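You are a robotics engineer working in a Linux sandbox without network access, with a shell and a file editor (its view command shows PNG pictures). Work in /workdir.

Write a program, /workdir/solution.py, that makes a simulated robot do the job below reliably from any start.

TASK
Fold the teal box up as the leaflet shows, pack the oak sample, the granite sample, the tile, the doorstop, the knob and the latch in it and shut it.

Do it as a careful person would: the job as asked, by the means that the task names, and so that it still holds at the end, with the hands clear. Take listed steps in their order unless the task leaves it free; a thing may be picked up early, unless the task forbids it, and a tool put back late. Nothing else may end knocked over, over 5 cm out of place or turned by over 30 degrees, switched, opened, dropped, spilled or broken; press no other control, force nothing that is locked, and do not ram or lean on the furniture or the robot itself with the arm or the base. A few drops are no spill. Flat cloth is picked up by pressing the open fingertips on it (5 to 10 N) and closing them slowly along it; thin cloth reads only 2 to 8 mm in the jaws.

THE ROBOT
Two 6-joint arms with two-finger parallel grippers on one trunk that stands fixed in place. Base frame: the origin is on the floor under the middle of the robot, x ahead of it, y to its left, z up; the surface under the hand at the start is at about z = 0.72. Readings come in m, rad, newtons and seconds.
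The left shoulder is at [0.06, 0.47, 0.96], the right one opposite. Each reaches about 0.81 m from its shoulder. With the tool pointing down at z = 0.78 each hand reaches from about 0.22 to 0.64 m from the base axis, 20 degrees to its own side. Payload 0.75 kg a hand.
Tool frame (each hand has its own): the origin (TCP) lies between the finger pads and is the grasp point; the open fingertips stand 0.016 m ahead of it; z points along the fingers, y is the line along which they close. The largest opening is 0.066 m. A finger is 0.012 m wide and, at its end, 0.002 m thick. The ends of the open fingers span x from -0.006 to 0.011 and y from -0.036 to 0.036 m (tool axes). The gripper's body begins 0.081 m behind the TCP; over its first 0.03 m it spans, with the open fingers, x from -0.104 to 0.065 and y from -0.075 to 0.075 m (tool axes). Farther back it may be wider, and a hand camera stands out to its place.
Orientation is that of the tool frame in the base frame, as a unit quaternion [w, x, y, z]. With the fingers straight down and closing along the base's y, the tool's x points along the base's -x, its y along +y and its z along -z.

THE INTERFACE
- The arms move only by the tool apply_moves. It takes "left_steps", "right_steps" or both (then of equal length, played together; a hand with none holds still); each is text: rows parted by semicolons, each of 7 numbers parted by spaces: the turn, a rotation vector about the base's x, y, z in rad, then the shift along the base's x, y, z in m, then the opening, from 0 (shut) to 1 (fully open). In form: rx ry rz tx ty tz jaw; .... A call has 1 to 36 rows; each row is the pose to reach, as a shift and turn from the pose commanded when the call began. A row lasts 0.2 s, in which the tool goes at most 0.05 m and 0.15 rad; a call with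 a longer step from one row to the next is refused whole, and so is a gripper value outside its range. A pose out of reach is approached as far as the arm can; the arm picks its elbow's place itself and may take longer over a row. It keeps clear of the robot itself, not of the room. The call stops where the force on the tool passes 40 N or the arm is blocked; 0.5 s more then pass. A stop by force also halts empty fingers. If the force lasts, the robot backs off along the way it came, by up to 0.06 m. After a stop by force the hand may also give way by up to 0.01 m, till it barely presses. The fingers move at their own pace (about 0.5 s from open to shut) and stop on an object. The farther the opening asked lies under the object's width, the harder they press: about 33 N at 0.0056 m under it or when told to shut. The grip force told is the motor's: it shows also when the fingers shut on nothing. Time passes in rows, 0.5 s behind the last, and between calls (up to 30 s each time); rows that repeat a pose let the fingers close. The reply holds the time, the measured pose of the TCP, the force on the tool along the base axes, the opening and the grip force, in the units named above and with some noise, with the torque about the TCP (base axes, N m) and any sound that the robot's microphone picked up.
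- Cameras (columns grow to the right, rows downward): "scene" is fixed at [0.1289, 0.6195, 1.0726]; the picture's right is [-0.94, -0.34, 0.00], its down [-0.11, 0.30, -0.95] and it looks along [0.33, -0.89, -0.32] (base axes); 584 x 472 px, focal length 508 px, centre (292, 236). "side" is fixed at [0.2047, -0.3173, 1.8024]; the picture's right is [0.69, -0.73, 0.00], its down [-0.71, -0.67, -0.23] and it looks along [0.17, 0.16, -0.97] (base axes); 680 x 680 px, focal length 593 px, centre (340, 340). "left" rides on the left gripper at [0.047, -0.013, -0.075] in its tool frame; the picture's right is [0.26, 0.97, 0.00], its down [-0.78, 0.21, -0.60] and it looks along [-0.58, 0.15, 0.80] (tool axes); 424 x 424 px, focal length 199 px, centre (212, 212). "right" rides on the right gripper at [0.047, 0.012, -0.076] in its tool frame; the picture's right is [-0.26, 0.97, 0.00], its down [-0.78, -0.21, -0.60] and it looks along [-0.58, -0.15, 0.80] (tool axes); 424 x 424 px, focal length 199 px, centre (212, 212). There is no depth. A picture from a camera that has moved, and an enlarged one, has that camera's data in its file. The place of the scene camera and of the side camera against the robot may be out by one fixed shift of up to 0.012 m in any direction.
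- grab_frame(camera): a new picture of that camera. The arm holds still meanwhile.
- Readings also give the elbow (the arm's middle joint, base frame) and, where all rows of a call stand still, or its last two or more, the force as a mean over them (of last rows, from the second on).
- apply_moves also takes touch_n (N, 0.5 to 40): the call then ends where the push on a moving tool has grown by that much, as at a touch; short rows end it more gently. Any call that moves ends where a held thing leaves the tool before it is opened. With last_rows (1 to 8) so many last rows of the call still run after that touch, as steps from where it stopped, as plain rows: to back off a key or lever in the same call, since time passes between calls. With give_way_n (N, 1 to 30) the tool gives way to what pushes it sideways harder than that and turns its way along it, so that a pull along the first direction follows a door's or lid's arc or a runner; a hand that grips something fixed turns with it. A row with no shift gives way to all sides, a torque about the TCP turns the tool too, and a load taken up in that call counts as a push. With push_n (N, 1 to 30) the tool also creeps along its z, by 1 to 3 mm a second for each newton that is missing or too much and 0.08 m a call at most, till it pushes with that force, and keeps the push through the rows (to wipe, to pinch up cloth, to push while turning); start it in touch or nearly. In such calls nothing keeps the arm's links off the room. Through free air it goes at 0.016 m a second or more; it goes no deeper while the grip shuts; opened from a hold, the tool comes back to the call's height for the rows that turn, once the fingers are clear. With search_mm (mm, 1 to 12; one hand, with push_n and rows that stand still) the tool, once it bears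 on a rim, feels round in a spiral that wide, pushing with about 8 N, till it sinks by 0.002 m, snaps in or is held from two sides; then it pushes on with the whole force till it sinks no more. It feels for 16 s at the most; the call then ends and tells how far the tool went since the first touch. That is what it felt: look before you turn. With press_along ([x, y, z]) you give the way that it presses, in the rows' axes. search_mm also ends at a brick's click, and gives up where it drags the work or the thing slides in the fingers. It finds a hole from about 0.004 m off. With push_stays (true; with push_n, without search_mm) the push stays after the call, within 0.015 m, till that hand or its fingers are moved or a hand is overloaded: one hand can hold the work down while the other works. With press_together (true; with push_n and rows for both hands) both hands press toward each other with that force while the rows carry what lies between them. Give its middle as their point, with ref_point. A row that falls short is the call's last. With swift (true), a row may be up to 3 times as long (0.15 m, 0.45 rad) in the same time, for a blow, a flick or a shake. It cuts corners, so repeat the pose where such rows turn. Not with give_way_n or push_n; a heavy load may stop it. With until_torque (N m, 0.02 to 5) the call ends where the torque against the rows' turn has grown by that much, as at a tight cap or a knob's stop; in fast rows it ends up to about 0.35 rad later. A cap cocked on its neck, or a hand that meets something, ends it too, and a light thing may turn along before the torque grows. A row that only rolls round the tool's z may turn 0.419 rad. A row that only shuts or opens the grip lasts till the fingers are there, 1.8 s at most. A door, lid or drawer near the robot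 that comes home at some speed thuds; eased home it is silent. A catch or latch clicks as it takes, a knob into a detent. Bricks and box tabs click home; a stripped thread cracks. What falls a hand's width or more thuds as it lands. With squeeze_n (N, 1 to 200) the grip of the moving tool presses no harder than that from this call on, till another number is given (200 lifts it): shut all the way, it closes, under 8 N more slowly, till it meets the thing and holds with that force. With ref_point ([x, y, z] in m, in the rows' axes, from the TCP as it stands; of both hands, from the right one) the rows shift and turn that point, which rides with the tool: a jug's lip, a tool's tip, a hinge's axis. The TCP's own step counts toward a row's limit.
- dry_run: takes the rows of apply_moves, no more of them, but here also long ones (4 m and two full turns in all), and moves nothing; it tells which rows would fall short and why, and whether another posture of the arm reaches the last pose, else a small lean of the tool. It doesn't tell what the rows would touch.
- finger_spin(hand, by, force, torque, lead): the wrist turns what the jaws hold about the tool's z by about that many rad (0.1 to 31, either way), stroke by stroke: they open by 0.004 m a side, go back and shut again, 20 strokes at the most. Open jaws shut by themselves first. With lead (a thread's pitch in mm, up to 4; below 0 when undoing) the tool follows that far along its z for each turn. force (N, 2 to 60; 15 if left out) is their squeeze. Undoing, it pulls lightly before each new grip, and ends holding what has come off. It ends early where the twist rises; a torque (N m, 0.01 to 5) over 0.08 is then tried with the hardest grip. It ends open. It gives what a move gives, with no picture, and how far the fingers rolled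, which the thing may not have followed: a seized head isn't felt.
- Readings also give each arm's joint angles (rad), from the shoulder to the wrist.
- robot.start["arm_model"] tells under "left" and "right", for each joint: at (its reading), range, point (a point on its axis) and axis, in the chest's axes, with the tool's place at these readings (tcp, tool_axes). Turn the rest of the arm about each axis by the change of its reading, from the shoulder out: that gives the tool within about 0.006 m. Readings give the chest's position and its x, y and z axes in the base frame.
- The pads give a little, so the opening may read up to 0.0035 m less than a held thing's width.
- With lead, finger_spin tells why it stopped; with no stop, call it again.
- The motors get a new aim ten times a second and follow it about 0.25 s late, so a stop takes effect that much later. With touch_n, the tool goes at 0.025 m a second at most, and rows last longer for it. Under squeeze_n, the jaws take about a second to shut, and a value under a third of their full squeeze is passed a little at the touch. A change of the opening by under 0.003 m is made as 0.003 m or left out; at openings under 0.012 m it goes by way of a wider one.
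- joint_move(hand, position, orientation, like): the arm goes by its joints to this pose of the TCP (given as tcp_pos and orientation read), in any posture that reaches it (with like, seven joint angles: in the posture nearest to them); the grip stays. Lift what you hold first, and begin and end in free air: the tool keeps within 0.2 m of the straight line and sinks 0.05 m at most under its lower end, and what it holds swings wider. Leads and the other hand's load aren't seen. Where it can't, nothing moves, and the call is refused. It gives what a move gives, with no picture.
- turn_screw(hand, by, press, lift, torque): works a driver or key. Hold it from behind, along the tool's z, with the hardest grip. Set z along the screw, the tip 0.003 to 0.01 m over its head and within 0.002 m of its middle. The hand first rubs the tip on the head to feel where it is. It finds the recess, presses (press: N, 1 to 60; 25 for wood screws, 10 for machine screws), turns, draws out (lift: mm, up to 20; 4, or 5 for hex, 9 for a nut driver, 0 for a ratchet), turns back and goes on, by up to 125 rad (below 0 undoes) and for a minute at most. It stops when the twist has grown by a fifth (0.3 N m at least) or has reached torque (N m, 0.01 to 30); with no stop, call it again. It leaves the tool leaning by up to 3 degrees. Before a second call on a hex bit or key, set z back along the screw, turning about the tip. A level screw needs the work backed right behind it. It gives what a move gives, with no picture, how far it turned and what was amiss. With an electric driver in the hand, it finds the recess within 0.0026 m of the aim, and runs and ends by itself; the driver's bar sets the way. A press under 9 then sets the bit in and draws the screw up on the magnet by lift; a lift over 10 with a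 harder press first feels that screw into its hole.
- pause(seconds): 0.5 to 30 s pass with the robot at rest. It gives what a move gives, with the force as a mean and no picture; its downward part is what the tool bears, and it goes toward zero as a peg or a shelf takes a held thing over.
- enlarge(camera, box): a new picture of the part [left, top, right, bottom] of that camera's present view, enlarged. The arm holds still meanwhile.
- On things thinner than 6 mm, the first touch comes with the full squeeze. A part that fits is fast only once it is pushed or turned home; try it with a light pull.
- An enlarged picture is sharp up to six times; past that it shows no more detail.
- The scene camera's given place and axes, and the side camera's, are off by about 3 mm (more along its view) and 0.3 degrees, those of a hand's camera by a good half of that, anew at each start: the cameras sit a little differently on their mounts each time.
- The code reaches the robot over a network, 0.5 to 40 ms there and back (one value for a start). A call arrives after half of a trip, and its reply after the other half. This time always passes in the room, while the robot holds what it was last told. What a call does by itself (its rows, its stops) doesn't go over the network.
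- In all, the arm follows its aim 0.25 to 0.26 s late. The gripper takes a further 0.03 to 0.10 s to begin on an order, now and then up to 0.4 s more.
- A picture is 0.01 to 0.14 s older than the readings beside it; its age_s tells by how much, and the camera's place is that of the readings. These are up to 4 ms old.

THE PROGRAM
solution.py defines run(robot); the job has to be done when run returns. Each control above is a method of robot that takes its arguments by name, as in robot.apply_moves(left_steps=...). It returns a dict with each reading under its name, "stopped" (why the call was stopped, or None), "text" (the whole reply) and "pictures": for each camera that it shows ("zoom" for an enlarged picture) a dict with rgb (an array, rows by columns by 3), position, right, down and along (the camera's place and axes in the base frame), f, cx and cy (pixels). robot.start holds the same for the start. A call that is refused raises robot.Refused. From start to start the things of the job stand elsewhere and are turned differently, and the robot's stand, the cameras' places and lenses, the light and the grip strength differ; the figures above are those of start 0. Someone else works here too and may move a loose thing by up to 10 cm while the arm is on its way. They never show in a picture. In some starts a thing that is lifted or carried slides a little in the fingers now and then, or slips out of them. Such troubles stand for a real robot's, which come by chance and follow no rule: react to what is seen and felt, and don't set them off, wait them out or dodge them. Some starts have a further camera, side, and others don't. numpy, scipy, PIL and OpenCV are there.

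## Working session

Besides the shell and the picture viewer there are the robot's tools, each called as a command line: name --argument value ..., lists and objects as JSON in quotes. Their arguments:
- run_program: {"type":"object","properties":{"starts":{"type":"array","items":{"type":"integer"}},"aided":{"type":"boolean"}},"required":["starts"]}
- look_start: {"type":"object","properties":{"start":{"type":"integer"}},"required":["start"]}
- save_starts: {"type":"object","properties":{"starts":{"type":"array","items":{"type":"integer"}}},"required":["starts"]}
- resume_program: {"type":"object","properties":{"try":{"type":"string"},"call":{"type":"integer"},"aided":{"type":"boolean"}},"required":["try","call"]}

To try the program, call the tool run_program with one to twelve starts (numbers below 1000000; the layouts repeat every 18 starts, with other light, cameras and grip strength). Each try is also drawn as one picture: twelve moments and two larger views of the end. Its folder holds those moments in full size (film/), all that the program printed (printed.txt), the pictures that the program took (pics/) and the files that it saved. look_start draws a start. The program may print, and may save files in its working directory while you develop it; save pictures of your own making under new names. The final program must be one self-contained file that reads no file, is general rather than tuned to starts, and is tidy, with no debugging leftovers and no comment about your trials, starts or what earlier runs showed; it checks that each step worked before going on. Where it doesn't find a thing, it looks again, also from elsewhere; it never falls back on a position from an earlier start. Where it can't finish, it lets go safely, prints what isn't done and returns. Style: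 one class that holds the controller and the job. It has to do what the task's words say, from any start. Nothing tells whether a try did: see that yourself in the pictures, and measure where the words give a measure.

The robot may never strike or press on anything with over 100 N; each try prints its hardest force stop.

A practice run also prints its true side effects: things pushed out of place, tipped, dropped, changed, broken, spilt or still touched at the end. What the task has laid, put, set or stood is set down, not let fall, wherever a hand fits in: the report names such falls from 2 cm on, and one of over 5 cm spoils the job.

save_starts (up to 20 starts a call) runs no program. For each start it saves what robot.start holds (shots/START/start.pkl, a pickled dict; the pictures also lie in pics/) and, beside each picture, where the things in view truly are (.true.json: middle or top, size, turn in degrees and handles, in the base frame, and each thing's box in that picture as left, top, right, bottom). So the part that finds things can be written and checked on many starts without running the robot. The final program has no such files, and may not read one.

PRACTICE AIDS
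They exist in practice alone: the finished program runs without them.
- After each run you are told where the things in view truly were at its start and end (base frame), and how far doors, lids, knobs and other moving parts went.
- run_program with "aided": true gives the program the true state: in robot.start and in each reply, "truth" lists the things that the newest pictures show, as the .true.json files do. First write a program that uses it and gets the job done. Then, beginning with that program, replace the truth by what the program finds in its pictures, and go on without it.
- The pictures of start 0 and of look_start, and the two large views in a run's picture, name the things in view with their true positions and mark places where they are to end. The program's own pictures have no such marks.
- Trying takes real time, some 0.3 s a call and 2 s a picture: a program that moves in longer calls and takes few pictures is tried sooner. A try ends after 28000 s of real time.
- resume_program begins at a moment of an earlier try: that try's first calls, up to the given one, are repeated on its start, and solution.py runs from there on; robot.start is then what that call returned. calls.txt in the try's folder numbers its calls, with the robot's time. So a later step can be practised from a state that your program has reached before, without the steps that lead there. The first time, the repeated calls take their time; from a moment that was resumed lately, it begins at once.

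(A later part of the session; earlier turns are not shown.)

```bash
cd /workdir/dev; cat g.py
```

```text
import collections
import contextlib
import itertools
from types import SimpleNamespace

import cv2
import numpy as np
from scipy.spatial import cKDTree
from scipy.spatial.transform import Rotation

# Lengths are in mm and angles in degrees; joint angles alone are in radians.
HANDS = ('left', 'right')
TABLE = 720.0
OPEN = 65.9
BASE = np.eye(4)
MOST_TRIES = 8


def vec(*values):
    return np.array(values, float)


def shift(x=0.0, y=0.0, z=0.0):
    frame = np.eye(4)
    frame[:3, 3] = x, y, z
    return frame


def spin(rotvec):
    frame = np.eye(4)
    frame[:3, :3] = Rotation.from_rotvec(rotvec).as_matrix()
    return frame


def turn(axis, degrees):
    """Turn about 'x', 'y' or 'z'; an array of angles gives an array of frames."""
    angle = np.radians(degrees)
    i, j = {'x': (1, 2), 'y': (2, 0), 'z': (0, 1)}[axis]
    frame = np.zeros(np.shape(angle) + (4, 4)) + np.eye(4)
    frame[..., i, i] = frame[..., j, j] = np.cos(angle)
    frame[..., j, i] = np.sin(angle)
    frame[..., i, j] = -np.sin(angle)
    return frame


def inverse(frame):
    return np.linalg.inv(frame)


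def apply(frame, points):
    return points @ np.swapaxes(frame[..., :3, :3], -1, -2) + (frame[..., None, :3, 3] if np.ndim(points) > 1 else frame[..., :3, 3])


def turn_between(a, b):
    return Rotation.from_matrix(b[:3, :3] @ a[:3, :3].T).as_rotvec()


def gap(a, b):
    """Distance and angle between two frames."""
    return np.linalg.norm(b[:3, 3] - a[:3, 3]), np.degrees(np.linalg.norm(turn_between(a, b)))


def blend(a, b, share):
    frame = spin(share * turn_between(a, b)) @ a
    frame[:3, 3] = a[:3, 3] + share * (b[:3, 3] - a[:3, 3])
    return frame


def sweep(first, last, step=10.0):
    return np.linspace(first, last, int(np.ceil(abs(last - first) / step)) + 1)


def grid_of(*ranges):
    return np.array(list(itertools.product(*ranges)), float)


def on_table(pose):
    """Frame of a place (x, y, yaw) on the table, or of an array of them."""
    pose = np.asarray(pose, float)
    frame = turn('z', pose[..., 2])
    frame[..., :2, 3] = pose[..., :2]
    frame[..., 2, 3] = TABLE
    return frame


# ---------------------------------------------------------------- the arms
# A hand's frame has the tool's axes and lies midway between the fingertips.
SHOULDER = {'left': vec(60, 470, 960), 'right': vec(60, -470, 960)}
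JOINT_SIGN = {'left': vec(-1, 1, 1, -1, 1, -1), 'right': np.ones(6)}
JOINT_AXES = 'zyyzyz'
LINKS = ((0, 0, 0), (59.5, 0, 300), (0, 0, 300), (0, 0, 0), (0, 0, 0), (0, 0, 199.8))
JOINT_LOW = vec(-3.05, -1.81, 0.35, -3.05, -1.83, -3.05)
JOINT_HIGH = vec(3.05, 1.22, 3.10, 3.05, 2.19, 3.05)
JOINT_STIFFNESS = vec(150, 300, 230, 25, 170, 15) * 1000  # N mm per rad
TIPS = shift(2, 0, 15)
DOWN = turn('y', 180)
ROLLS = (np.eye(4), turn('z', 180))
HAND_HULL = np.array(
    [(x, y, -65) for x in (-28, 28) for y in (-45, 45)]
    + [(x, y, z) for x in (-66, 63) for y in (-75, 75) for z in (-96, -126)]
    + [(-110, y, z) for y in (-30, 30) for z in (-100, -160)]
    + [(x, y, z) for x in (-35, 35) for y in (-35, 35) for z in (-155, -185, -215)], float)
OPEN_HULL = np.r_[HAND_HULL, [(0, side * (38 + 0.36 * back), -back) for side in (-1, 1) for back in (25, 45, 65, 85)]]
PLATE_FRONT, PLATE_TOP = 180.0, 833.0
NEAREST_LEAFLET = 540.0  # the hands keep short of this till the leaflet has been seen


def hand_gap(frames, width, points):
    """For each hand frame, how far the nearest of these points stays from the hand."""
    x, y, z = np.moveaxis(apply(inverse(frames), points), -1, 0)
    y, back = np.abs(y), -z
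    finger = np.maximum.reduce([np.abs(x) - 7 - 0.31 * back, y - width / 2 - 2 - 0.36 * back,
                                width / 2 + 0.07 * back - y, z, back - 96])
    rail = np.maximum.reduce([np.abs(x) - 65, y - 75, 96 - back, back - 128])
    wrist = np.maximum.reduce([np.abs(x + 25) - 85, y - 35, 96 - back, back - 240])
    return np.minimum(finger, np.minimum(rail, wrist)).min(-1)


def chain(hand, q):
    """Frames of the six joints and, last, of the hand."""
    frame, frames = shift(*SHOULDER[hand]), []
    for axis, angle, link in zip(JOINT_AXES, np.moveaxis(np.degrees(q), -1, 0), LINKS):
        frame = frame @ turn(axis, angle)
        frames.append(frame)
        frame = frame @ shift(*link)
    return np.array(frames + [frame @ TIPS])


def forward(hand, q):
    return chain(hand, q)[-1]


def backward(hand, frames):
    """Joint angles for hand frames, in both postures of the wrist (first axis)."""
    wrist = (frames @ inverse(shift(*LINKS[5]) @ TIPS))[..., :3, 3] - SHOULDER[hand]
    out, up = np.hypot(wrist[..., 0], wrist[..., 1]), wrist[..., 2]
    upper, lower, crook = np.hypot(59.5, 300), 300.0, np.arctan2(59.5, 300)
    bend = np.arccos(np.clip((out ** 2 + up ** 2 - upper ** 2 - lower ** 2) / (2 * upper * lower), -1, 1))
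    q1 = np.arctan2(wrist[..., 1], wrist[..., 0])
    q2 = np.arctan2(out, up) - np.arctan2(lower * np.sin(bend), upper + lower * np.cos(bend)) - crook
    q3 = bend + crook
    m = turn('y', -np.degrees(q2 + q3)) @ turn('z', -np.degrees(q1)) @ frames
    q4, q6 = np.arctan2(m[..., 1, 2], m[..., 0, 2]), np.arctan2(m[..., 2, 1], -m[..., 2, 0])
    q5 = np.arccos(np.clip(m[..., 2, 2], -1, 1))
    return np.stack([np.stack([q1, q2, q3, q4, q5, q6], -1),
                     np.stack([q1, q2, q3, q4 - np.copysign(np.pi, q4), -q5, q6 - np.copysign(np.pi, q6)], -1)])


def follow(hand, frame, like):
    """Joint angles for a frame near the posture `like`, with the wrist bent the same way."""
    return like + (backward(hand, frame)[int(like[4] < 0)] - like + np.pi) % (2 * np.pi) - np.pi


def joint_rates(hand, q):
    """For each joint, how the fingertips shift and the hand turns with it."""
    frames = chain(hand, q)
    axes = np.array([frame[:3, 'xyz'.index(axis)] for frame, axis in zip(frames, JOINT_AXES)])
    return np.c_[np.cross(axes, frames[6, :3, 3] - frames[:6, :3, 3]), axes]


def lowest(hand, q):
    frame = forward(hand, q)
    return min(frame[2, 3], apply(frame, HAND_HULL)[:, 2].min()) - TABLE


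def lift(hand, q, height):
    """Postures by which a hand goes about straight up, till no part of it is lower than this over the table."""
    path = [q]
    while len(path) < 14 and lowest(hand, q) < height:
        rates = joint_rates(hand, q) * vec(1, 1, 1, 150, 150, 150)
        q = q + np.linalg.solve(rates @ rates.T + 500 * np.eye(6), rates[:, 2] * 22)
        path.append(q := np.clip(q, JOINT_LOW + 0.04, JOINT_HIGH - 0.04))


# ---------------------------------------------------------------- the box
# Its frame lies on the table under the middle of the floor; y points to the front wall.
CARD = 3.0


def make_panels():
    """Each panel's parent, its hinge (x outward, z up) and its outline, all in the flat blank."""
    def whole(half):
        return half + [(-x, y) for x, y in half[::-1]]

    def hinge(x, y, heading):
        return shift(x, y, CARD / 2) @ turn('z', heading)

    panels = {
        'floor': (None, np.eye(4), whole([(96.5, -101.5), (96.5, 101.5)])),
        'front': ('floor', hinge(0, 101.5, 90), whole([(96.5, 101.5), (98, 107), (98, 150.5)])),
        'rim': ('front', hinge(0, 150.5, 90), whole([(93.8, 150.5), (93.8, 157.3)])),
        'inner': ('rim', hinge(0, 157.3, 90),
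                  whole([(93.8, 157.3), (91, 203.5), (71, 203.5), (69, 206.3), (38, 206.3), (36, 203.5)])),
        'back': ('floor', hinge(0, -101.5, -90), whole([(96.3, -151), (96.3, -101.5)])),
        'lid': ('back', hinge(0, -151, -90), whole([(92.5, -344), (92.5, -151)])),
        'tuck': ('lid', hinge(0, -343, -90), whole([(75.5, -385), (86, -343)]))}
    for mark, k in (('+', 1), ('-', -1)):
        def half(outline):
            return [(k * x, y) for x, y in outline[::k]]
        panels['side' + mark] = ('floor', hinge(k * 96.5, 0, 90 - 90 * k),
                                 half([(96.5, -99), (145.5, -99), (145.5, 99), (96.5, 99)]))
        panels['front ear' + mark] = ('side' + mark, hinge(k * 122, 98.2, 90),
                                      half([(100, 98.2), (143.7, 98.2), (143.7, 136.5), (134.5, 157), (100, 157)]))
        panels['back ear' + mark] = ('side' + mark, hinge(k * 122, -98.2, -90),
                                     half([(100, -155), (134.3, -155), (143.5, -135.5), (143.5, -98.2), (100, -98.2)]))
        panels['wing' + mark] = ('lid', hinge(k * 91, -255, 90 - 90 * k),
                                 half([(91, -337.5), (133, -321.5), (133, -202), (122, -181), (114, -170.5),
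                                       (107, -164), (100, -160), (91, -157.5)]))
    return {name: SimpleNamespace(parent=parent, hinge=frame, unhinge=inverse(frame), outline=np.array(outline, float))
            for name, (parent, frame, outline) in panels.items()}


PANELS = make_panels()
EARS = ('front ear-', 'back ear-', 'front ear+', 'back ear+')
SIDES, WINGS = ('side-', 'side+'), ('wing+', 'wing-')
TIPPED = 15.0  # an ear that stands this far off the table can be held by its edges
RAISED = 14.0  # a wall that stands this far off the table can be held by its faces
HANDLE = 33.0  # how far from its hinge a side wall is held to slide the box
LOCKED = {'front': 89.5, 'rim': 81, 'inner': 98, 'side+': 89, 'side-': 89}
SHUT = {'back': 90, 'lid': 92, 'tuck': 87, 'wing+': 88, 'wing-': 88}
# Rolling the front wall in: the outer fingertip's y and z, the hand's lean, its opening and its push.
ROLLING = ((190, 35, 55, 50, 0), (125, 33, 55, 50, 0), (105.5, 39.3, 55, 50, (0, -3, 0)), (105.5, 39.3, 35, 47, (0, -2, -2)),
           (105.5, 39.3, 15, 47, 4), (105, 28, 10, 44, 5), (105, 20, 4, 39, 5), (104, 15, -4, 29, 3), (103.5, 15, -3, 20, 0),
           (103, 17, 2, 10, 0))
# Swinging the lid over: the bends of the back wall and the lid, where the fingertip pushes, and from which angle.
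SWINGING = ((8, 0, 215, 50), (8, 0, 165, 50), (25, 0, 165, 50), (50, 0, 165, 55), (70, 0, 165, 60), (90, 0, 165, 65),
            (90, 20, 165, 65), (90, 37, 165, 65), (90, 54, 165, 65), (90, 60, 165, 65), (90, 66, 165, 66))
# Tucking in: the lid's bend (beyond its rest, and at least), the fingertip's place on it, the lean, and the gap.
FORK = 45.0
FORKING = ((0, 0, 182, 35, 40), (1, 0, 182, 35, 1), (3, 0, 146, 35, 1), (0, 75, 144, 35, 1), (0, 81, 144, 35, 1),
           (0, 82, 150, 20, 1), (0, 86, 160, 0, 1), (0, 90, 165, -5, 1))


def folded(bends):
    """For each panel, the frame that takes its flat outline to where these bends put it."""
    frames = {}
    for name, panel in PANELS.items():
        own = panel.hinge @ turn('y', -bends.get(name, 0.0)) @ panel.unhinge
        frames[name] = frames[panel.parent] @ own if panel.parent else own
    return frames


def crease(name, bends):
    """Frame of a panel's hinge, fixed to its parent."""
    return folded(bends)[PANELS[name].parent] @ PANELS[name].hinge


def facing(hinge, angle, out, along=0.0, off=0.0):
    """Hand that points at a hinge from `angle`, its tips `out` from it and `off` to the outer side."""
    return hinge @ turn('y', -angle) @ shift(out, along, -off) @ turn('y', -90) @ turn('z', 90)


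def along_outline(outline, step, height):
    edges = [np.linspace(a, b, int(np.linalg.norm(b - a) / step) + 1, endpoint=False)
             for a, b in zip(outline, np.roll(outline, -1, 0))]
    return np.insert(np.concatenate(edges), 2, height, axis=1)


def rim_points(bends, step=20.0):
    """Points all round every panel, in the box's frame."""
    return np.concatenate([apply(frame, along_outline(PANELS[name].outline, step, CARD / 2))
                           for name, frame in folded(bends).items()])


# ---------------------------------------------------------------- the things to pack
def oblong(length, width, middle=0.0):
    return np.array([(middle + x * length / 2, y * width / 2) for x, y in ((-1, -1), (1, -1), (1, 1), (-1, 1))])


def disc(diameter):
    angles = np.radians(np.arange(0, 360, 20))
    return diameter / 2 * np.c_[np.cos(angles), np.sin(angles)]


def kind(outline, height, width, slots, hold=0.0, ends=(), skews=(14, 26), domed=False, squeeze=25):
    """A thing's grips are its turn in the hand, its width there, and how far askew the jaws may come to it."""
    round_ = len(outline) > 4
    grips = [(0, width, np.arange(0, 360, 20))] if round_ \
        else [(about, width, np.r_[0, skews, np.negative(skews)]) for about in (0, 180)] + [(about, 60, vec(0)) for about in ends]
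    return SimpleNamespace(outline=outline, height=height, slots=slots, hold=hold, round=round_, grips=grips,
                           domed=domed, squeeze=squeeze, radius=np.linalg.norm(outline, axis=1).max())


BLOCK = kind(oblong(60, 42), 18, 42, ((-50, 44), (-50, -56), (50, 44)), ends=(90, 270))
KINDS = {'oak sample': BLOCK, 'granite sample': BLOCK, 'tile': BLOCK,
         'doorstop': kind(disc(44), 22, 44, ((52, -62),), domed=True), 'knob': kind(disc(32), 22, 32, ((52, -14),), squeeze=10),
         'latch': kind(oblong(69, 44), 20, 20, ((0, -6),), hold=-8.0, skews=(14, 26, 38, 48))}
LEANS = vec(0, 10, 20, 30, 40, 50, 54)
DEPTHS = vec(0, 1, 2, 3.5, 4.5, 5.5, -4)  # how far past a thing's middle the hand goes at each lean
HOVER = 70.0


def stowed(name, spots):
    """Whether a thing at these spots of the box lies in the tray, clear of where the lid's flaps come down."""
    x, y, _ = np.moveaxis(apply(on_table(spots), np.insert(KINDS[name].outline, 2, 0, 1)), -1, 0)
    return np.all((np.abs(x) < 85) & (y < 85) & (y > -105), axis=-1)
```

```bash
cd /workdir/dev; cat c.py
```

```text
class Slip(Exception):
    """A step went otherwise than it should; it can be tried again."""


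class OutOfReach(Slip):
    """A hand did not get to where it should."""


class Stuck(Exception):
    """The job cannot go on."""


class BoxPacker:
    """Folds the mailer box, packs it and shuts it, going by what the cameras on the hands see."""

    # ------------------------------------------------------------ driving the arms
    def __init__(self, robot):
        self.robot = robot
        self.arms = {hand: SimpleNamespace(errors=np.zeros(12), offset=np.zeros(6), way=np.zeros(6), trim=np.zeros((2, 6)),
                                           push=np.zeros(3), roll=ROLLS[0], jaw=OPEN) for hand in HANDS}
        self.place = vec(0, 0, 0)
        self.bends = dict.fromkeys(PANELS, 0.0)
        self.leaflet = on_table((NEAREST_LEAFLET, 0, 0)) @ np.diag((1, 9, 1, 1))
        self.table = None
        self.things = {}
        self.packed = {}
        self.tries = collections.Counter()
        self.attempt = 0
        self.clicks = 0
        self.doubts = []
        self.handling = False
        self.read(robot.start)
        for hand in HANDS:
            self.lose_track(hand)

    @property
    def box(self):
        return on_table(self.place)

    @property
    def locked(self):
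        return self.clicks >= 2 and self.bends['front'] > 75

    def height(self, **bends):
        return max(rim_points({**self.bends, **bends})[:, 2].max(), 25)

    def read(self, reply):
        self.clicks += sum(line.count('click') for line in reply.get('text', '').splitlines() if line.startswith('heard'))
        for hand, arm in self.arms.items():
            if hand + '_tcp_pos' in reply:
                arm.q = np.delete(reply[hand + '_joint angles'], 2) * JOINT_SIGN[hand]
                arm.width, arm.force = reply[hand + '_width'] * 1000, reply[hand + '_force']
        return reply

    def hand(self, hand):
        """Where a hand is, in the base frame."""
        return forward(hand, self.arms[hand].q + self.arms[hand].offset)

    def aim(self, hand):
        return forward(hand, self.arms[hand].want + self.arms[hand].offset)

    def lose_track(self, hand):
        """After a stop, an arm's command is only known to lie near its reading."""
        arm = self.arms[hand]
        arm.command, arm.want = forward(hand, arm.q) @ inverse(TIPS), arm.q
        arm.push, arm.lost = np.zeros(3), True

    def reset(self, hand, q):
        """Go by the joints to a posture, so that the command is known again."""
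        arm, tcp = self.arms[hand], forward(hand, q) @ inverse(TIPS)
        before = arm.q
        reply = self.read(self.robot.joint_move(
            hand=hand, position=list(tcp[:3, 3] / 1000), like=list(np.insert(q * JOINT_SIGN[hand], 2, 0)),
            orientation=list(np.roll(Rotation.from_matrix(tcp[:3, :3]).as_quat(), 1))))
        self.lose_track(hand)
        if reply['stopped']:
            raise Slip(reply['stopped'])
        arm.command, arm.way, arm.lost = tcp, np.sign(arm.q - before), False

    def lead(self, hand, q):
        """How far the command has to lead the joints, against their friction and the wanted push."""
        arm, frames, rates = self.arms[hand], chain(hand, q), joint_rates(hand, q)
        points, tips, along = frames[:6, :3, 3], frames[6, :3, 3], frames[6, :3, 2]
        weight = 1.2 * points[2] + 0.9 * (tips - 215 * along) + 1.1 * (tips - 125 * along) - 3.2 * points[1]
        load = -np.cross(rates[1, 3:], weight)[2] / 1040
        rising = vec(2.2, -4.5 * load, 1, 3.5, 3, 3) / 1000 + arm.trim[0]
        falling = vec(-2.2, -29.5 * load, -13, -2.5, -5, -4) / 1000 + arm.trim[1]
        return (rising * (1 + arm.way) + falling * (1 - arm.way)) / 2 + rates[:, :3] @ arm.push / JOINT_STIFFNESS

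    def command(self, hand, q):
        arm = self.arms[hand]
        arm.way = np.clip(arm.way + (q - arm.want) / 0.0007, -1, 1)
        arm.want = q
        return forward(hand, q + self.lead(hand, q)) @ inverse(TIPS)

    def send(self, hand, commands, **options):
        """Play commanded frames of the TCP; tells whether one of them was out of reach."""
        arm, rows, short = self.arms[hand], [], False
        last = arm.command
        for command in commands:
            distance, angle = gap(last, command)
            count = int(max(distance / 48, angle / 8.2)) + 1
            rows += [blend(last, command, (i + 1) / count) for i in range(count)]
            last = command
        for i in range(0, len(rows), 36):
            text = '; '.join(' '.join('%.5f' % value for value in (
                *turn_between(arm.command, row), *(row - arm.command)[:3, 3] / 1000, arm.jaw / OPEN))
                for row in rows[i:i + 36])
            reply = self.read(self.robot.apply_moves(**{hand + '_steps': text}, **options))
            arm.command = rows[i:i + 36][-1]
            short |= 'out of reach' in reply['text']
            if reply['stopped']:
                for either in HANDS:
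                    self.lose_track(either)
                raise Slip(reply['stopped'])
        arm.lost |= short
        return short

    def move(self, hand, path, step=30.0, twist=6.0, push=None, settle=False, frame=None):
        """Take a hand through frames given in the box's frame; `push` is the force to end with."""
        arm = self.arms[hand]
        last, goals = self.aim(hand), []
        for goal in (self.box if frame is None else frame) @ np.reshape(path, (-1, 4, 4)) @ arm.roll:
            distance, angle = gap(last, goal)
            count = int(max(distance / step, angle / twist)) + 1
            goals += [blend(last, goal, (i + 1) / count) for i in range(count)]
            last = goal
        pushes = [arm.push] * len(goals)
        if push is not None:
            push = self.box[:3, :3] @ (vec(0, 0, -push) if np.isscalar(push) else vec(*push))
            goals += goals[-1:] * (3 - len(goals))
            pushes = np.linspace(arm.push, push, len(goals) + 1)[1:]
        commands = []
        for goal, arm.push in zip(goals, pushes):
            q = follow(hand, goal, arm.want + arm.offset) - arm.offset
            for between in np.linspace(arm.want, q, int(np.abs(q - arm.want).max() / 0.18) + 2)[1:]:
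                commands.append(self.command(hand, between))
        if self.send(hand, commands) and gap(self.hand(hand), self.aim(hand))[0] > 10:
            self.lose_track(hand)
            raise OutOfReach('a pose was out of reach')
        if settle:
            self.settle(hand)

    def settle(self, hand):
        """Work off what is left between a free hand and its aim."""
        arm = self.arms[hand]
        for tries in range(3):
            distance, angle = gap(self.hand(hand), self.aim(hand))
            if distance < 1.2 and angle < 0.8 or tries == 2 and distance < 3:
                return
            if distance > 18 or distance > 7 and arm.force @ (self.hand(hand) - self.aim(hand))[:3, 3] > 14 * distance:
                raise Slip('the %s hand met something on its way' % hand)
            error = arm.want - arm.q
            large = np.abs(error) > vec(1, 0.8, 1, 2.5, 2, 4) / 1000
            gain = np.where(error * arm.way > 0, 0.9, 0.5)
            arm.trim[(arm.way < 0) * 1, np.arange(6)] += np.clip(error, -0.008, 0.008) * large * gain
            arm.trim = np.clip(arm.trim, -0.012, 0.012)
            arm.way = np.where(large, np.sign(error), arm.way)
            self.send(hand, [self.command(hand, arm.want)])

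    def press(self, hand, frame, newtons):
        """Press a hand down at a frame, till about this force is felt."""
        push = newtons / 4
        for _ in range(3):
            self.move(hand, frame, push=push)
            missing = newtons - self.arms[hand].force[2]
            if missing < 3:
                return
            push = min(push + 0.8 * missing, 30)

    def jaws(self, hand, width, squeeze=200):
        arm = self.arms[hand]
        arm.jaw = min(width, OPEN)
        self.send(hand, [arm.command], squeeze_n=squeeze)
        return arm.width

    def grip(self, hand, least, most, squeeze=200):
        """Shut the jaws on something that should be this thick."""
        if not least < self.jaws(hand, 0, squeeze) < most:
            raise Slip('the %s hand holds %.1f mm' % (hand, self.arms[hand].width))

    def wait(self, seconds):
        self.read(self.robot.pause(seconds=seconds))

    def glide(self, hand, postures):
        if len(postures):
            self.send(hand, [self.command(hand, q - self.arms[hand].offset) for q in postures])

    def rise(self, hand, height):
        arm = self.arms[hand]
        arm.push = np.zeros(3)
        self.glide(hand, lift(hand, arm.want + arm.offset, height)[1:])

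    def travel(self, hand, goal):
        """By the joints to a posture in the air, in an arc that is high enough to pass the box and the leaflet."""
        arm = self.arms[hand]
        if arm.lost:
            self.lose_track(hand)
            with contextlib.suppress(self.robot.Refused):
                self.reset(hand, arm.q - vec(0, 0.03, 0, 0, 0, 0))
        start = arm.want + arm.offset
        shares = np.linspace(0, 1, int(np.abs(goal - start).max() / 0.13) + 2)
        for arc in (0, 0.08, 0.16, 0.28, 0.4):
            path = start + np.outer(shares, goal - start)
            path[:, 1] -= arc * np.minimum(2 * np.sin(np.pi * shares), 1)
            points = apply(np.array([forward(hand, q) for q in path]), np.r_[HAND_HULL, [(0, 0, 10)]])
            margins = np.minimum(points[..., 2] - TABLE - self.height(), self.clearance(points)).min(1)
            if np.all(margins > np.minimum(np.interp(shares, (0, 1), margins[[0, -1]]) - 4, 25)):
                break
        self.glide(hand, path[1:])
        if arm.lost or np.abs(arm.q - arm.want).max() > 0.4:
            self.reset(hand, arm.want)

    def choose_posture(self, hand, path, rolls):
        """The roll of the hand and the posture to begin a path in: roomy all along, and near the present one."""
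        paths = np.array([path @ roll for roll in rolls])
        rooms, firsts = self.rooms(hand, paths), backward(hand, paths[:, 0])
        if rooms.max() < -8:
            raise Slip('there is no room for the %s hand' % hand)
        scores = np.minimum(rooms, 18) - np.abs(firsts - self.arms[hand].q).sum(-1)
        wrist, roll = np.unravel_index(scores.argmax(), scores.shape)
        return rolls[roll], firsts[wrist, roll]

    def approach(self, hand, path, width, frame=None, rolls=ROLLS):
        """Bring a hand from above to the first frame of a path."""
        arm, height = self.arms[hand], self.height() + 45
        roll, posture = self.choose_posture(hand, (self.box if frame is None else frame) @ np.array(path), rolls)
        self.rise(hand, height)
        arm.roll, arm.jaw = roll, min(width, OPEN)
        descent = lift(hand, posture, height)[::-1]
        self.travel(hand, descent[0])
        self.glide(hand, descent[1:])

    def park(self, hand):
        spot = shift(300, 420 if hand == 'left' else -420, 1020)
        if gap(self.hand(hand), spot)[0] > 20:
            self.approach(hand, [spot @ DOWN], OPEN, BASE)

    def let_go(self):
        """Loosen both hands from whatever they touch and draw them back."""
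        for hand, arm in self.arms.items():
            for _ in range(3):
                try:
                    if self.hand(hand)[2, 3] < TABLE + 260:
                        if arm.jaw < arm.width - 2:
                            self.jaws(hand, arm.width + 16)
                        away = shift(z=10) @ self.aim(hand) @ shift(z=-45)
                        if self.room(hand, away[None], ROLLS[:1]) > -5:
                            self.move(hand, away @ arm.roll, push=0, frame=BASE)
                        self.rise(hand, self.height() + 60)
                    break
                except Slip:
                    continue

    # ------------------------------------------------------------ finding room
    def clearance(self, points):
        """Distance of points from the leaflet, which leans back from its foot."""
        ahead, aside, height = np.moveaxis(apply(inverse(self.leaflet), points), -1, 0)
        return np.maximum(0.8 * (0.73 * height - ahead), np.maximum(np.abs(aside) - 215, height - 270))

    def rooms(self, hand, paths):
        """Least margin of paths (..., n, 4, 4) to the joints' limits, the robot's plate, the leaflet and the table.

        The first axis tells which way the wrist is bent. Where it is nearly straight, the rolls have little margin."""
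        q = np.unwrap(backward(hand, paths), axis=-2) - self.arms[hand].offset
        joints = np.minimum(q - JOINT_LOW, JOINT_HIGH - q) * vec(100, 250, 80, 150, 100, 150)
        joints[..., 3::2] *= np.minimum(np.abs(q[..., 4:5]), 0.7)
        swing = np.abs(np.diff(q[..., 3], prepend=q[..., :1, 3])).max(-1)
        points = apply(paths, HAND_HULL)
        around = np.minimum(self.clearance(points), points[..., 2] - TABLE + 5).min((-1, -2))
        rooms = np.minimum(np.minimum(joints.min((-1, -2)), 25 * (2 - swing)), around)
        near = (rooms > -15) & (points[..., 0].min((-1, -2)) < PLATE_FRONT + 45)
        x, _, z = np.moveaxis(apply(forward(hand, q[near]), OPEN_HULL), -1, 0)  # the robot goes by its own readings
        rooms[near] = np.minimum(rooms[near], np.maximum(x - PLATE_FRONT, z - PLATE_TOP).min((-1, -2)) + 4)
        return rooms

    def room(self, hand, paths, rolls=ROLLS):
        return np.max([self.rooms(hand, paths @ roll) for roll in rolls], (0, 1))

    def in_tray(self, place):
        return np.abs(apply(inverse(self.box), vec(*place[:2], TABLE))[:2]).max() < 96

    def gaps_to(self, places, points):
        """How far the low parts of the box, at these places, stay from points of the table (last axis)."""
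        rim = rim_points(self.bends)
        local = apply(inverse(on_table(places)), np.insert(points, 2, TABLE, 1))[..., :2]
        apart = cKDTree(rim[rim[:, 2] < 35, :2]).query(local, distance_upper_bound=120)[0]
        return np.where(np.abs(local).max(-1) < 100, 0, apart)

    def box_room(self, places, support=(), berth=0.0):
        """Least margin of the box at these places to what is around it, beyond a berth for the things.

        The floor and the panels named need the table under them."""
        frames = on_table(places)
        points = apply(frames, rim_points(self.bends))
        room = np.minimum(self.clearance(points), np.where(points[..., 2] > TABLE + 30, points[..., 0] - PLATE_FRONT, 99)).min(-1)
        for name, place in self.things.items():
            if not self.in_tray(place):
                room = np.minimum(room, self.gaps_to(places, place[None, :2])[:, 0] - KINDS[name].radius - berth)
        corners = np.concatenate([PANELS[name].outline for name in ('floor', *support)])
        return np.minimum(room, within(self.table, apply(frames, np.insert(corners, 2, 0, 1))).min(-1) + 15)

    def room_for(self, places, needs, support=(), berth=0.0):
        """Least margin at each place of the box, for these (hand, path) needs."""
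        room = self.box_room(places, support, berth)
        for hand, path in needs:
            good = room > -15
            room[good] = np.minimum(room[good], self.room(hand, on_table(places[good])[:, None] @ np.array(path)))
        return room

    def handles(self):
        """Grips on the side walls to slide the box by: the wall, the hand's angle, and the place along the wall.

        The hand leans outward, so that it leaves a wall at the outer end of its play, clear of the lid's wings."""
        raised = self.bends['back'] + self.bends['lid']
        sides = sorted((side for side in SIDES if self.bends[side] > RAISED), key=lambda side: self.bends[side] < 60)
        keys = [(side, np.clip(self.bends[side], 65, 82), ahead * PANELS[side].hinge[1, 1])
                for side in sides for ahead in (0, -45, 45) if raised < 78 + ahead / 2]
        return {key: facing(PANELS[key[0]].hinge, key[1], HANDLE, key[2]) for key in keys}

    @contextlib.contextmanager
    def holding_side(self, key, onward):
        """The right hand has a side wall by one of its handles meanwhile."""
        side, angle, along = key
        handle = self.handles()[key]
        self.watch('left')
        self.take_flap(side, angle, 49, HANDLE, onward, along)
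        yield
        self.jaws('right', 22)
        self.move('right', handle @ shift(z=-50))
        self.survey({side: max(self.bends[side], 32)})

    def routes(self, place):
        """Ways for the box to a place: straight, or with one part of the change made first or last."""
        for first in ((0.5, 0.5, 0.5), (1, 0, 0), (0, 1, 0), (1, 1, 0), (0, 0, 1), (1, 0, 1), (0, 1, 1)):
            corners = (self.place, self.place + (place - self.place) * first, place)
            yield np.concatenate([np.linspace(a, b, int(np.abs((b - a) * (1, 1, 3)).max() / 20) + 2)
                                  for a, b in zip(corners, corners[1:])])

    def plan_slide(self, needs, support, handles, berth=0.0):
        """The route and the handle that give these needs the most room; no route if the box stands well enough."""
        plan = SimpleNamespace(route=None, room=self.room_for(self.place[None], needs, support, berth)[0])
        if plan.room > 8.5 or not handles:
            return plan
        places = grid_of(range(270, 561, 10), range(-680, 61, 20), range(-56, 57, 8))
        rooms = np.concatenate([self.room_for(part, needs, support, berth) for part in np.array_split(places, 8)])
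        scores = np.minimum(rooms, 28) - np.linalg.norm((places - self.place) * (1, 1, 3), axis=1) / 80
        best = plan.room + (5 if plan.room > 0 else 3)
        for i in np.argsort(-scores)[:60]:
            for route in self.routes(places[i]):
                if scores[i] <= best:
                    return plan
                passing = self.box_room(route, (), berth)
                score = scores[i] + 3 * min(passing.min() - min(passing[0], 6) + 1, 0)
                for key, handle in handles.items() if score > best else ():
                    path = on_table(route) @ handle
                    path = np.r_[path[:1] @ shift(z=-50), path, path[-1:] @ shift(z=-50)]
                    room = self.room('right', path)
                    carried = min(score, 3 * room)
                    if carried > best and room > -4:
                        best, plan = carried, SimpleNamespace(route=route, room=rooms[i] + carried - scores[i], key=key,
                                                              handle=handle, path=inverse(self.box) @ path[1:-1])
        return plan

    def slide(self, plan):
        """Slide the box along a route, by the handle that the right hand holds."""
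        route = plan.route + np.linspace(self.place - plan.route[0], 0, len(plan.route))
        frames = on_table(route) @ plan.handle
        step, twist = (10, 3) if self.packed else (21, 7)
        try:
            self.move('right', shift(z=1) @ frames, step=step, twist=twist, frame=BASE)
            self.place = route[-1]
        except OutOfReach:
            self.place = route[max(np.argmin([gap(frame, self.hand('right'))[0] for frame in frames]) - 1, 0)]
        self.move('right', plan.handle)

    def make_room(self, needs, support=(), clearing=True, berth=0.0):
        """Slide the box to where the hands can do what comes next; things that lie in its way are set aside."""
        for _ in range(2):
            plan = self.plan_slide(needs, support, self.handles(), berth)
            if plan.room < 6 and self.things and clearing:
                free = self.plan_slide(needs, support, self.handles(), berth=-np.inf)
                if free.route is not None and free.room > plan.room + 4:
                    self.clear_way(free.route)
                    plan = self.plan_slide(needs, support, self.handles())
            if plan.route is None:
                return
            with self.holding_side(plan.key, plan.path):
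                self.slide(plan)
            if self.room_for(self.place[None], needs, support)[0] > 1:
                return
```

```bash
cd /workdir/dev; cat j.py
```

```text
    # ------------------------------------------------------------ folding
    def take_hold(self, path, opening, hand='right'):
        """Come to the first frame of a path, look, and go on to the second; `path` gives the frames afresh."""
        self.approach(hand, path(), opening)
        self.glance(hand)
        self.move(hand, path()[:2], step=15, settle=True)
        return path()

    def hold_down(self, hand, path):
        self.approach(hand, path, 0)
        self.move(hand, shift(z=8) @ path[-1], settle=True)
        self.press(hand, path[-1], 20)

    @staticmethod
    def ear_pinch(ear, angle, width, height=0.0):
        """The inner fingertip stands just behind an ear's hinge, the outer one beyond the ear's end."""
        inward = -5 * np.sign(PANELS[ear].hinge[0, 1] * PANELS[ear].hinge[0, 3])
        return facing(PANELS[ear].hinge @ shift(-3.2, inward, CARD / 2 + height), angle, 0, off=width / 2)

    def pinch_path(self, ear):
        return [self.ear_pinch(ear, 87.6, 63, 45)] + [self.ear_pinch(ear, angle, 60) for angle in sweep(88, 138)]

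    def handiest_ear(self, ears):
        def room(ear):
            corners = apply(self.box, np.insert(PANELS[ear].outline, 2, 0, 1))
            return min(self.room('right', self.box @ self.pinch_path(ear)), within(self.table, corners).min() + 10, 30) \
                - 4 * self.tries['tip ear', (ear,), 0]
        return max(ears, key=room)

    def tip_ear(self, ear):
        """Tip a flat ear up by its end edge, so that it can be taken hold of."""
        arm = self.arms['right']
        self.make_room([('right', self.pinch_path(ear))], (ear,))
        self.approach('right', self.pinch_path(ear), OPEN)
        self.glance('right')
        level = (87.4, 88.8, 86.0, 87.4)[self.attempt % 4]  # the arm's true tilt is not known that well
        self.move('right', self.ear_pinch(ear, level, 64, 5), settle=True)
        self.move('right', self.ear_pinch(ear, level, 64), push=8)
        if self.jaws('right', 0, squeeze=7) > 52:
            self.move('right', self.ear_pinch(ear, 93, arm.width), twist=0.5, push=16)
        for angle in (102, 120, 138):
            if arm.width > 45:
                self.move('right', self.ear_pinch(ear, angle, arm.width), twist=2.4)
        if arm.width <= 45:
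            self.move('right', shift(z=10) @ self.aim('right') @ arm.roll, push=0, frame=BASE)
            raise Slip('the ear slid out from between the fingers')
        width = arm.width
        self.jaws('right', OPEN)
        self.move('right', self.ear_pinch(ear, 110, (width + OPEN) / 2))
        self.move('right', self.ear_pinch(ear, 110, OPEN, 45), push=0)

    @staticmethod
    def ear_edges(ear, angle, height=0.0, outward=0.0):
        """The fingers lie against the long edges of a tipped ear, whose side wall stands at `angle`."""
        hinge = PANELS[PANELS[ear].parent].hinge
        along = 126 * np.sign(hinge[1, 1] * PANELS[ear].hinge[1, 3])
        return facing(hinge @ turn('y', -angle) @ shift(25.4 + outward, along, 4.5 + height), 90, 0)

    @staticmethod
    def wall_path(side, first=65, top=140):
        hinge = PANELS[side].hinge
        return [facing(hinge, first, 74, off=22)] + [facing(hinge, angle, 26) for angle in sweep(first, top)]

    def raise_side(self, ear):
        """Hold a tipped ear by its edges, take the blank to where there is room, and turn the side wall up a little."""
        side, lifting = PANELS[ear].parent, [self.ear_edges(ear, angle) for angle in sweep(0, 56)]
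        plan = self.plan_slide([('right', lifting), ('right', self.wall_path(side))], (), {ear: lifting[0]})
        onward = [*plan.path, *plan.path[-1] @ inverse(lifting[0]) @ lifting] if plan.route is not None else lifting
        self.take_hold(lambda: [self.ear_edges(ear, 0, 45), lifting[0], *onward], 60)
        self.grip('right', 36, 48, squeeze=25)
        if plan.route is not None:
            self.slide(plan)
        self.move('right', lifting)
        self.wait(5)
        self.move('right', [self.ear_edges(ear, angle) for angle in sweep(46, 28)])
        self.jaws('right', 49)
        self.arms['right'].jaw = 58
        self.move('right', [self.ear_edges(ear, 28, 10, 3), self.ear_edges(ear, 28, 60, 3)], step=12)

    def take_flap(self, name, angle, length, radius, path, along=0.0):
        """Shut the jaws on a flap's faces, `radius` from its hinge; the hand may point more steeply than the flap lies."""
        hinge, slant = PANELS[name].hinge, np.radians(angle - self.bends[name])
        out = (radius - 3 * np.sin(slant)) * np.cos(slant)
        outer, inner = length * np.sin(slant) + CARD / 2, out * np.tan(slant) - CARD / 2
        off = (outer + inner) / 2
        self.take_hold(lambda: [facing(hinge, angle, reach, along, off) for reach in (length + 25, out)] + list(path),
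                       max(outer - inner + 10, 26))
        self.grip('right', 1.5, 26)
        self.move('right', facing(hinge, angle, radius, along), step=6)
        if self.arms['right'].width < 1.2:
            raise Slip('the %s has slid out of the fingers' % name)

    def stand_side(self, side):
        """Bend a side wall far past upright and hold it there, so that it springs back to about upright."""
        hinge, first = PANELS[side].hinge, max(65, self.bends[side])
        top = 140 if max(self.bends[ear] for ear in EARS if PANELS[ear].parent == side) < 50 else 92  # ears meet the floor
        path = self.wall_path(side, first, top)
        self.make_room([('right', path)])
        self.take_flap(side, first, 49, 26, path[1:])
        self.move('right', path[1:])
        self.wait(20)
        self.move('right', [facing(hinge, angle, 26) for angle in sweep(top, 82)])
        self.jaws('right', 22)
        self.move('right', facing(hinge, 82, 74))

    def ear_grip(self, ear, angle, out=42.0, depth=14.0):
        """The hand comes down along the hinge of an upright ear and has it between the fingers."""
        hinge = crease(ear, self.bends)
        up = np.sign(hinge[2, 1])
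        return hinge @ turn('y', -angle) @ shift(out, up * (21.7 - depth), 0) @ turn('x', 90 * up)

    def ear_path(self, ear):
        rest = self.bends[ear]
        return [self.ear_grip(ear, rest, depth=-35)] + [self.ear_grip(ear, angle) for angle in sweep(rest, 158)]

    def turn_ears(self, *ears):
        """Turn the ears of one side wall in, while the left hand holds the front flap down."""
        tips = shift(-55 if ears[0][-1] == '+' else 55, 183, CARD) @ turn('x', -35) @ DOWN @ turn('z', 90)
        hold = [shift(z=40) @ tips, tips]
        self.make_room([('left', hold)] + [('right', self.ear_path(ear)) for ear in ears], ('front', 'inner'))
        self.hold_down('left', hold)
        for ear in ears:
            side = PANELS[ear].parent
            path = self.take_hold(lambda: self.ear_path(ear), 24)
            self.grip('right', 1.5, 9)
            self.move('right', path[2:], twist=8)
            self.wait(15)
            self.bends[side] = 88.0  # the ear draws its wall upright, from where that springs back a little
            self.move('right', [self.ear_grip(ear, angle) for angle in sweep(158, 90)], twist=8)
            self.jaws('right', 16)
            self.move('right', self.ear_grip(ear, 90, depth=-30))
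            self.bends.update({ear: 89.0, side: 82.0})
        self.move('left', hold[0], push=0)

    @staticmethod
    def tipping(wall, grip, top):
        """A path that comes to a grip on the tray and tips the tray over a wall's hinge."""
        hinge = PANELS[wall].hinge
        return [grip @ shift(z=-55)] + [hinge @ turn('y', angle) @ inverse(hinge) @ grip for angle in sweep(0, top)]

    def tip_tray(self, path, newtons, seconds, opening):
        """The table bends the flat wall that the tray is tipped over, which then stands off it."""
        self.move('right', path[2:], push=newtons)
        self.wait(seconds)
        self.move('right', path[:0:-1], push=0)
        self.jaws('right', opening)
        self.move('right', path[0])

    def start_front(self):
        def path():
            return self.tipping('front', self.ear_grip('front ear-', self.bends['front ear-'], 32, 28), 50)
        self.make_room([('right', path())], ('front',))
        frames = self.take_hold(path, 22)
        self.grip('right', 1.5, 9)
        self.tip_tray(frames, 10, 10, 16)

    def raise_front(self):
        """Take the whole front flap deep between the fingers and bring the front wall upright."""
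        hinge = PANELS['front'].hinge
        path = [facing(hinge, angle, 34) for angle in sweep(45, 90)]
        self.make_room([('right', [facing(hinge, 45, 120, off=24)] + path)])
        straight = np.clip(1 - (self.bends['rim'] + self.bends['inner'] - 5) / (45 - self.bends['front']), 0, 1)
        self.take_flap('front', 45, 49 + 45 * straight, 33 + 10 * straight, path)  # a bent flap lets the fingers in deeper
        self.jaws('right', 10)
        self.move('right', path[0], step=6)
        self.grip('right', 1.2, 6)
        self.move('right', path)
        self.wait(15)
        self.move('right', [facing(hinge, angle, 34) for angle in sweep(90, 50)])
        self.jaws('right', 30)
        self.move('right', facing(hinge, 50, 125))

    @staticmethod
    def rim_grip(front, rim, out=1.3):
        """The fingertips lie on the narrow rim, and the fingers keep the inner wall in line with it."""
        return facing(crease('rim', {'front': front}), rim, out)

    def curl_path(self):
        front, rim = self.bends['front'], self.bends['rim']
        return [self.rim_grip(front, rim, 85), self.rim_grip(front - 1, rim)] \
            + [self.rim_grip(front - 6, angle) for angle in sweep(rim, 146 - front)]

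    def curl_rim(self):
        """Bend the crease at the front wall's top, while the wall is kept low."""
        self.make_room([('right', self.curl_path())])
        path = self.take_hold(self.curl_path, 26)
        front = self.bends['front']
        self.check_box('right')
        self.grip('right', 1.5, 9)
        self.move('right', path[2:], push=5)
        self.wait(10)
        self.move('right', [self.rim_grip(front - 3, angle) for angle in sweep(141 - front, 50)], push=0)
        self.jaws('right', 24)
        self.move('right', self.rim_grip(front - 3, 50, 85))

    @staticmethod
    def astride(y, z, lean, width):
        """The fingers stand astride the front wall, the outer one's tip at y and z."""
        return facing(shift(0, y, z) @ turn('z', 90), 90 - lean, 0, off=-width / 2)

    def roll_in(self):
        """The right hand holds the floor down; the left one stands the front wall up and rolls its top over the ears."""
        tips = shift(0, -42, CARD) @ turn('x', 28) @ DOWN
        hold = [shift(z=60) @ tips, tips]
        path = [self.astride(*key[:4]) for key in ROLLING]
        self.make_room([('left', path), ('right', hold)])
        self.hold_down('right', hold)
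        self.approach('left', path, 50)
        self.glance('left')
        for frame, (*_, width, push) in zip(path[1:], ROLLING[1:]):
            self.arms['left'].jaw = width
            if not self.rub('left', frame, push):
                self.press('right', tips, 20)
        self.seat_tabs('left')
        self.move('right', hold[0], push=0)

    def seat_tabs(self, hand):
        """Squeeze the front wall's layers together, so that the tabs get over their slots, and stroke them down."""
        for _ in range(3):
            width = self.jaws(hand, 0)
            if width < 9.6:
                break
            self.jaws(hand, width + 5)  # rocking the fingers lifts the tabs, which scrape on the floor
            self.rub(hand, self.astride(103.5, 15, -6, width + 4), 0)
            self.jaws(hand, 0)
            self.rub(hand, self.astride(103, 17, 5, (width + 9) / 2), 0)
        for height in (12, 7):
            self.jaws(hand, 0)
            self.jaws(hand, 0, squeeze=6)
            self.rub(hand, self.astride(103, height, 0, 9), 8)
            if self.clicks >= 2:
                break
        self.jaws(hand, 24, squeeze=6)
        self.move(hand, self.astride(110, 90, 0, 24), push=0)

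    def rub(self, hand, frame, push):
        """Move with the card between the fingers; the robot stops short of the end if the card gives way."""
        try:
            self.move(hand, frame, step=10, twist=4, push=push)
        except Slip as trouble:
            if 'left the tool' not in str(trouble):
                raise
            arm = self.arms[hand]
            arm.way = vec(0, -1, -1, 0, 0, 0)  # such a stop leaves the arm hanging below its command
            arm.command = self.command(hand, arm.q)
            return False
        return True

    @staticmethod
    def front_grip(height=26.0):
        return facing(shift(0, 98.1, CARD / 2) @ turn('z', 90), 90, height)

    def lock_front(self):
        """Press on the front wall's top, so that its tabs click into their slots; if they don't, seat them anew."""
        press = [self.front_grip(height) @ turn('z', 90) for height in (75, 51)]
        pinch = [self.front_grip(80), self.front_grip(18)]
        hand = max(HANDS, key=lambda hand: self.room_for(self.place[None], [(hand, press), (hand, pinch)])[0])
        self.make_room([(hand, press), (hand, pinch)])
        self.park(HANDS[hand == 'left'])
        self.approach(hand, press, OPEN)
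        self.glance(hand)
        self.move(hand, shift(z=8) @ press[1], settle=True)
        self.press(hand, press[1], 25)
        self.move(hand, press[0], push=0)
        if not self.locked:
            self.take_hold(lambda: pinch, 46, hand=hand)
            self.seat_tabs(hand)

    def start_back(self):
        path = self.tipping('back', self.front_grip(), 75)
        self.make_room([('right', path)], ('back',))
        self.take_hold(lambda: path, 30)
        self.grip('right', 5, 11)
        self.tip_tray(path, 5, 5, 30)
```

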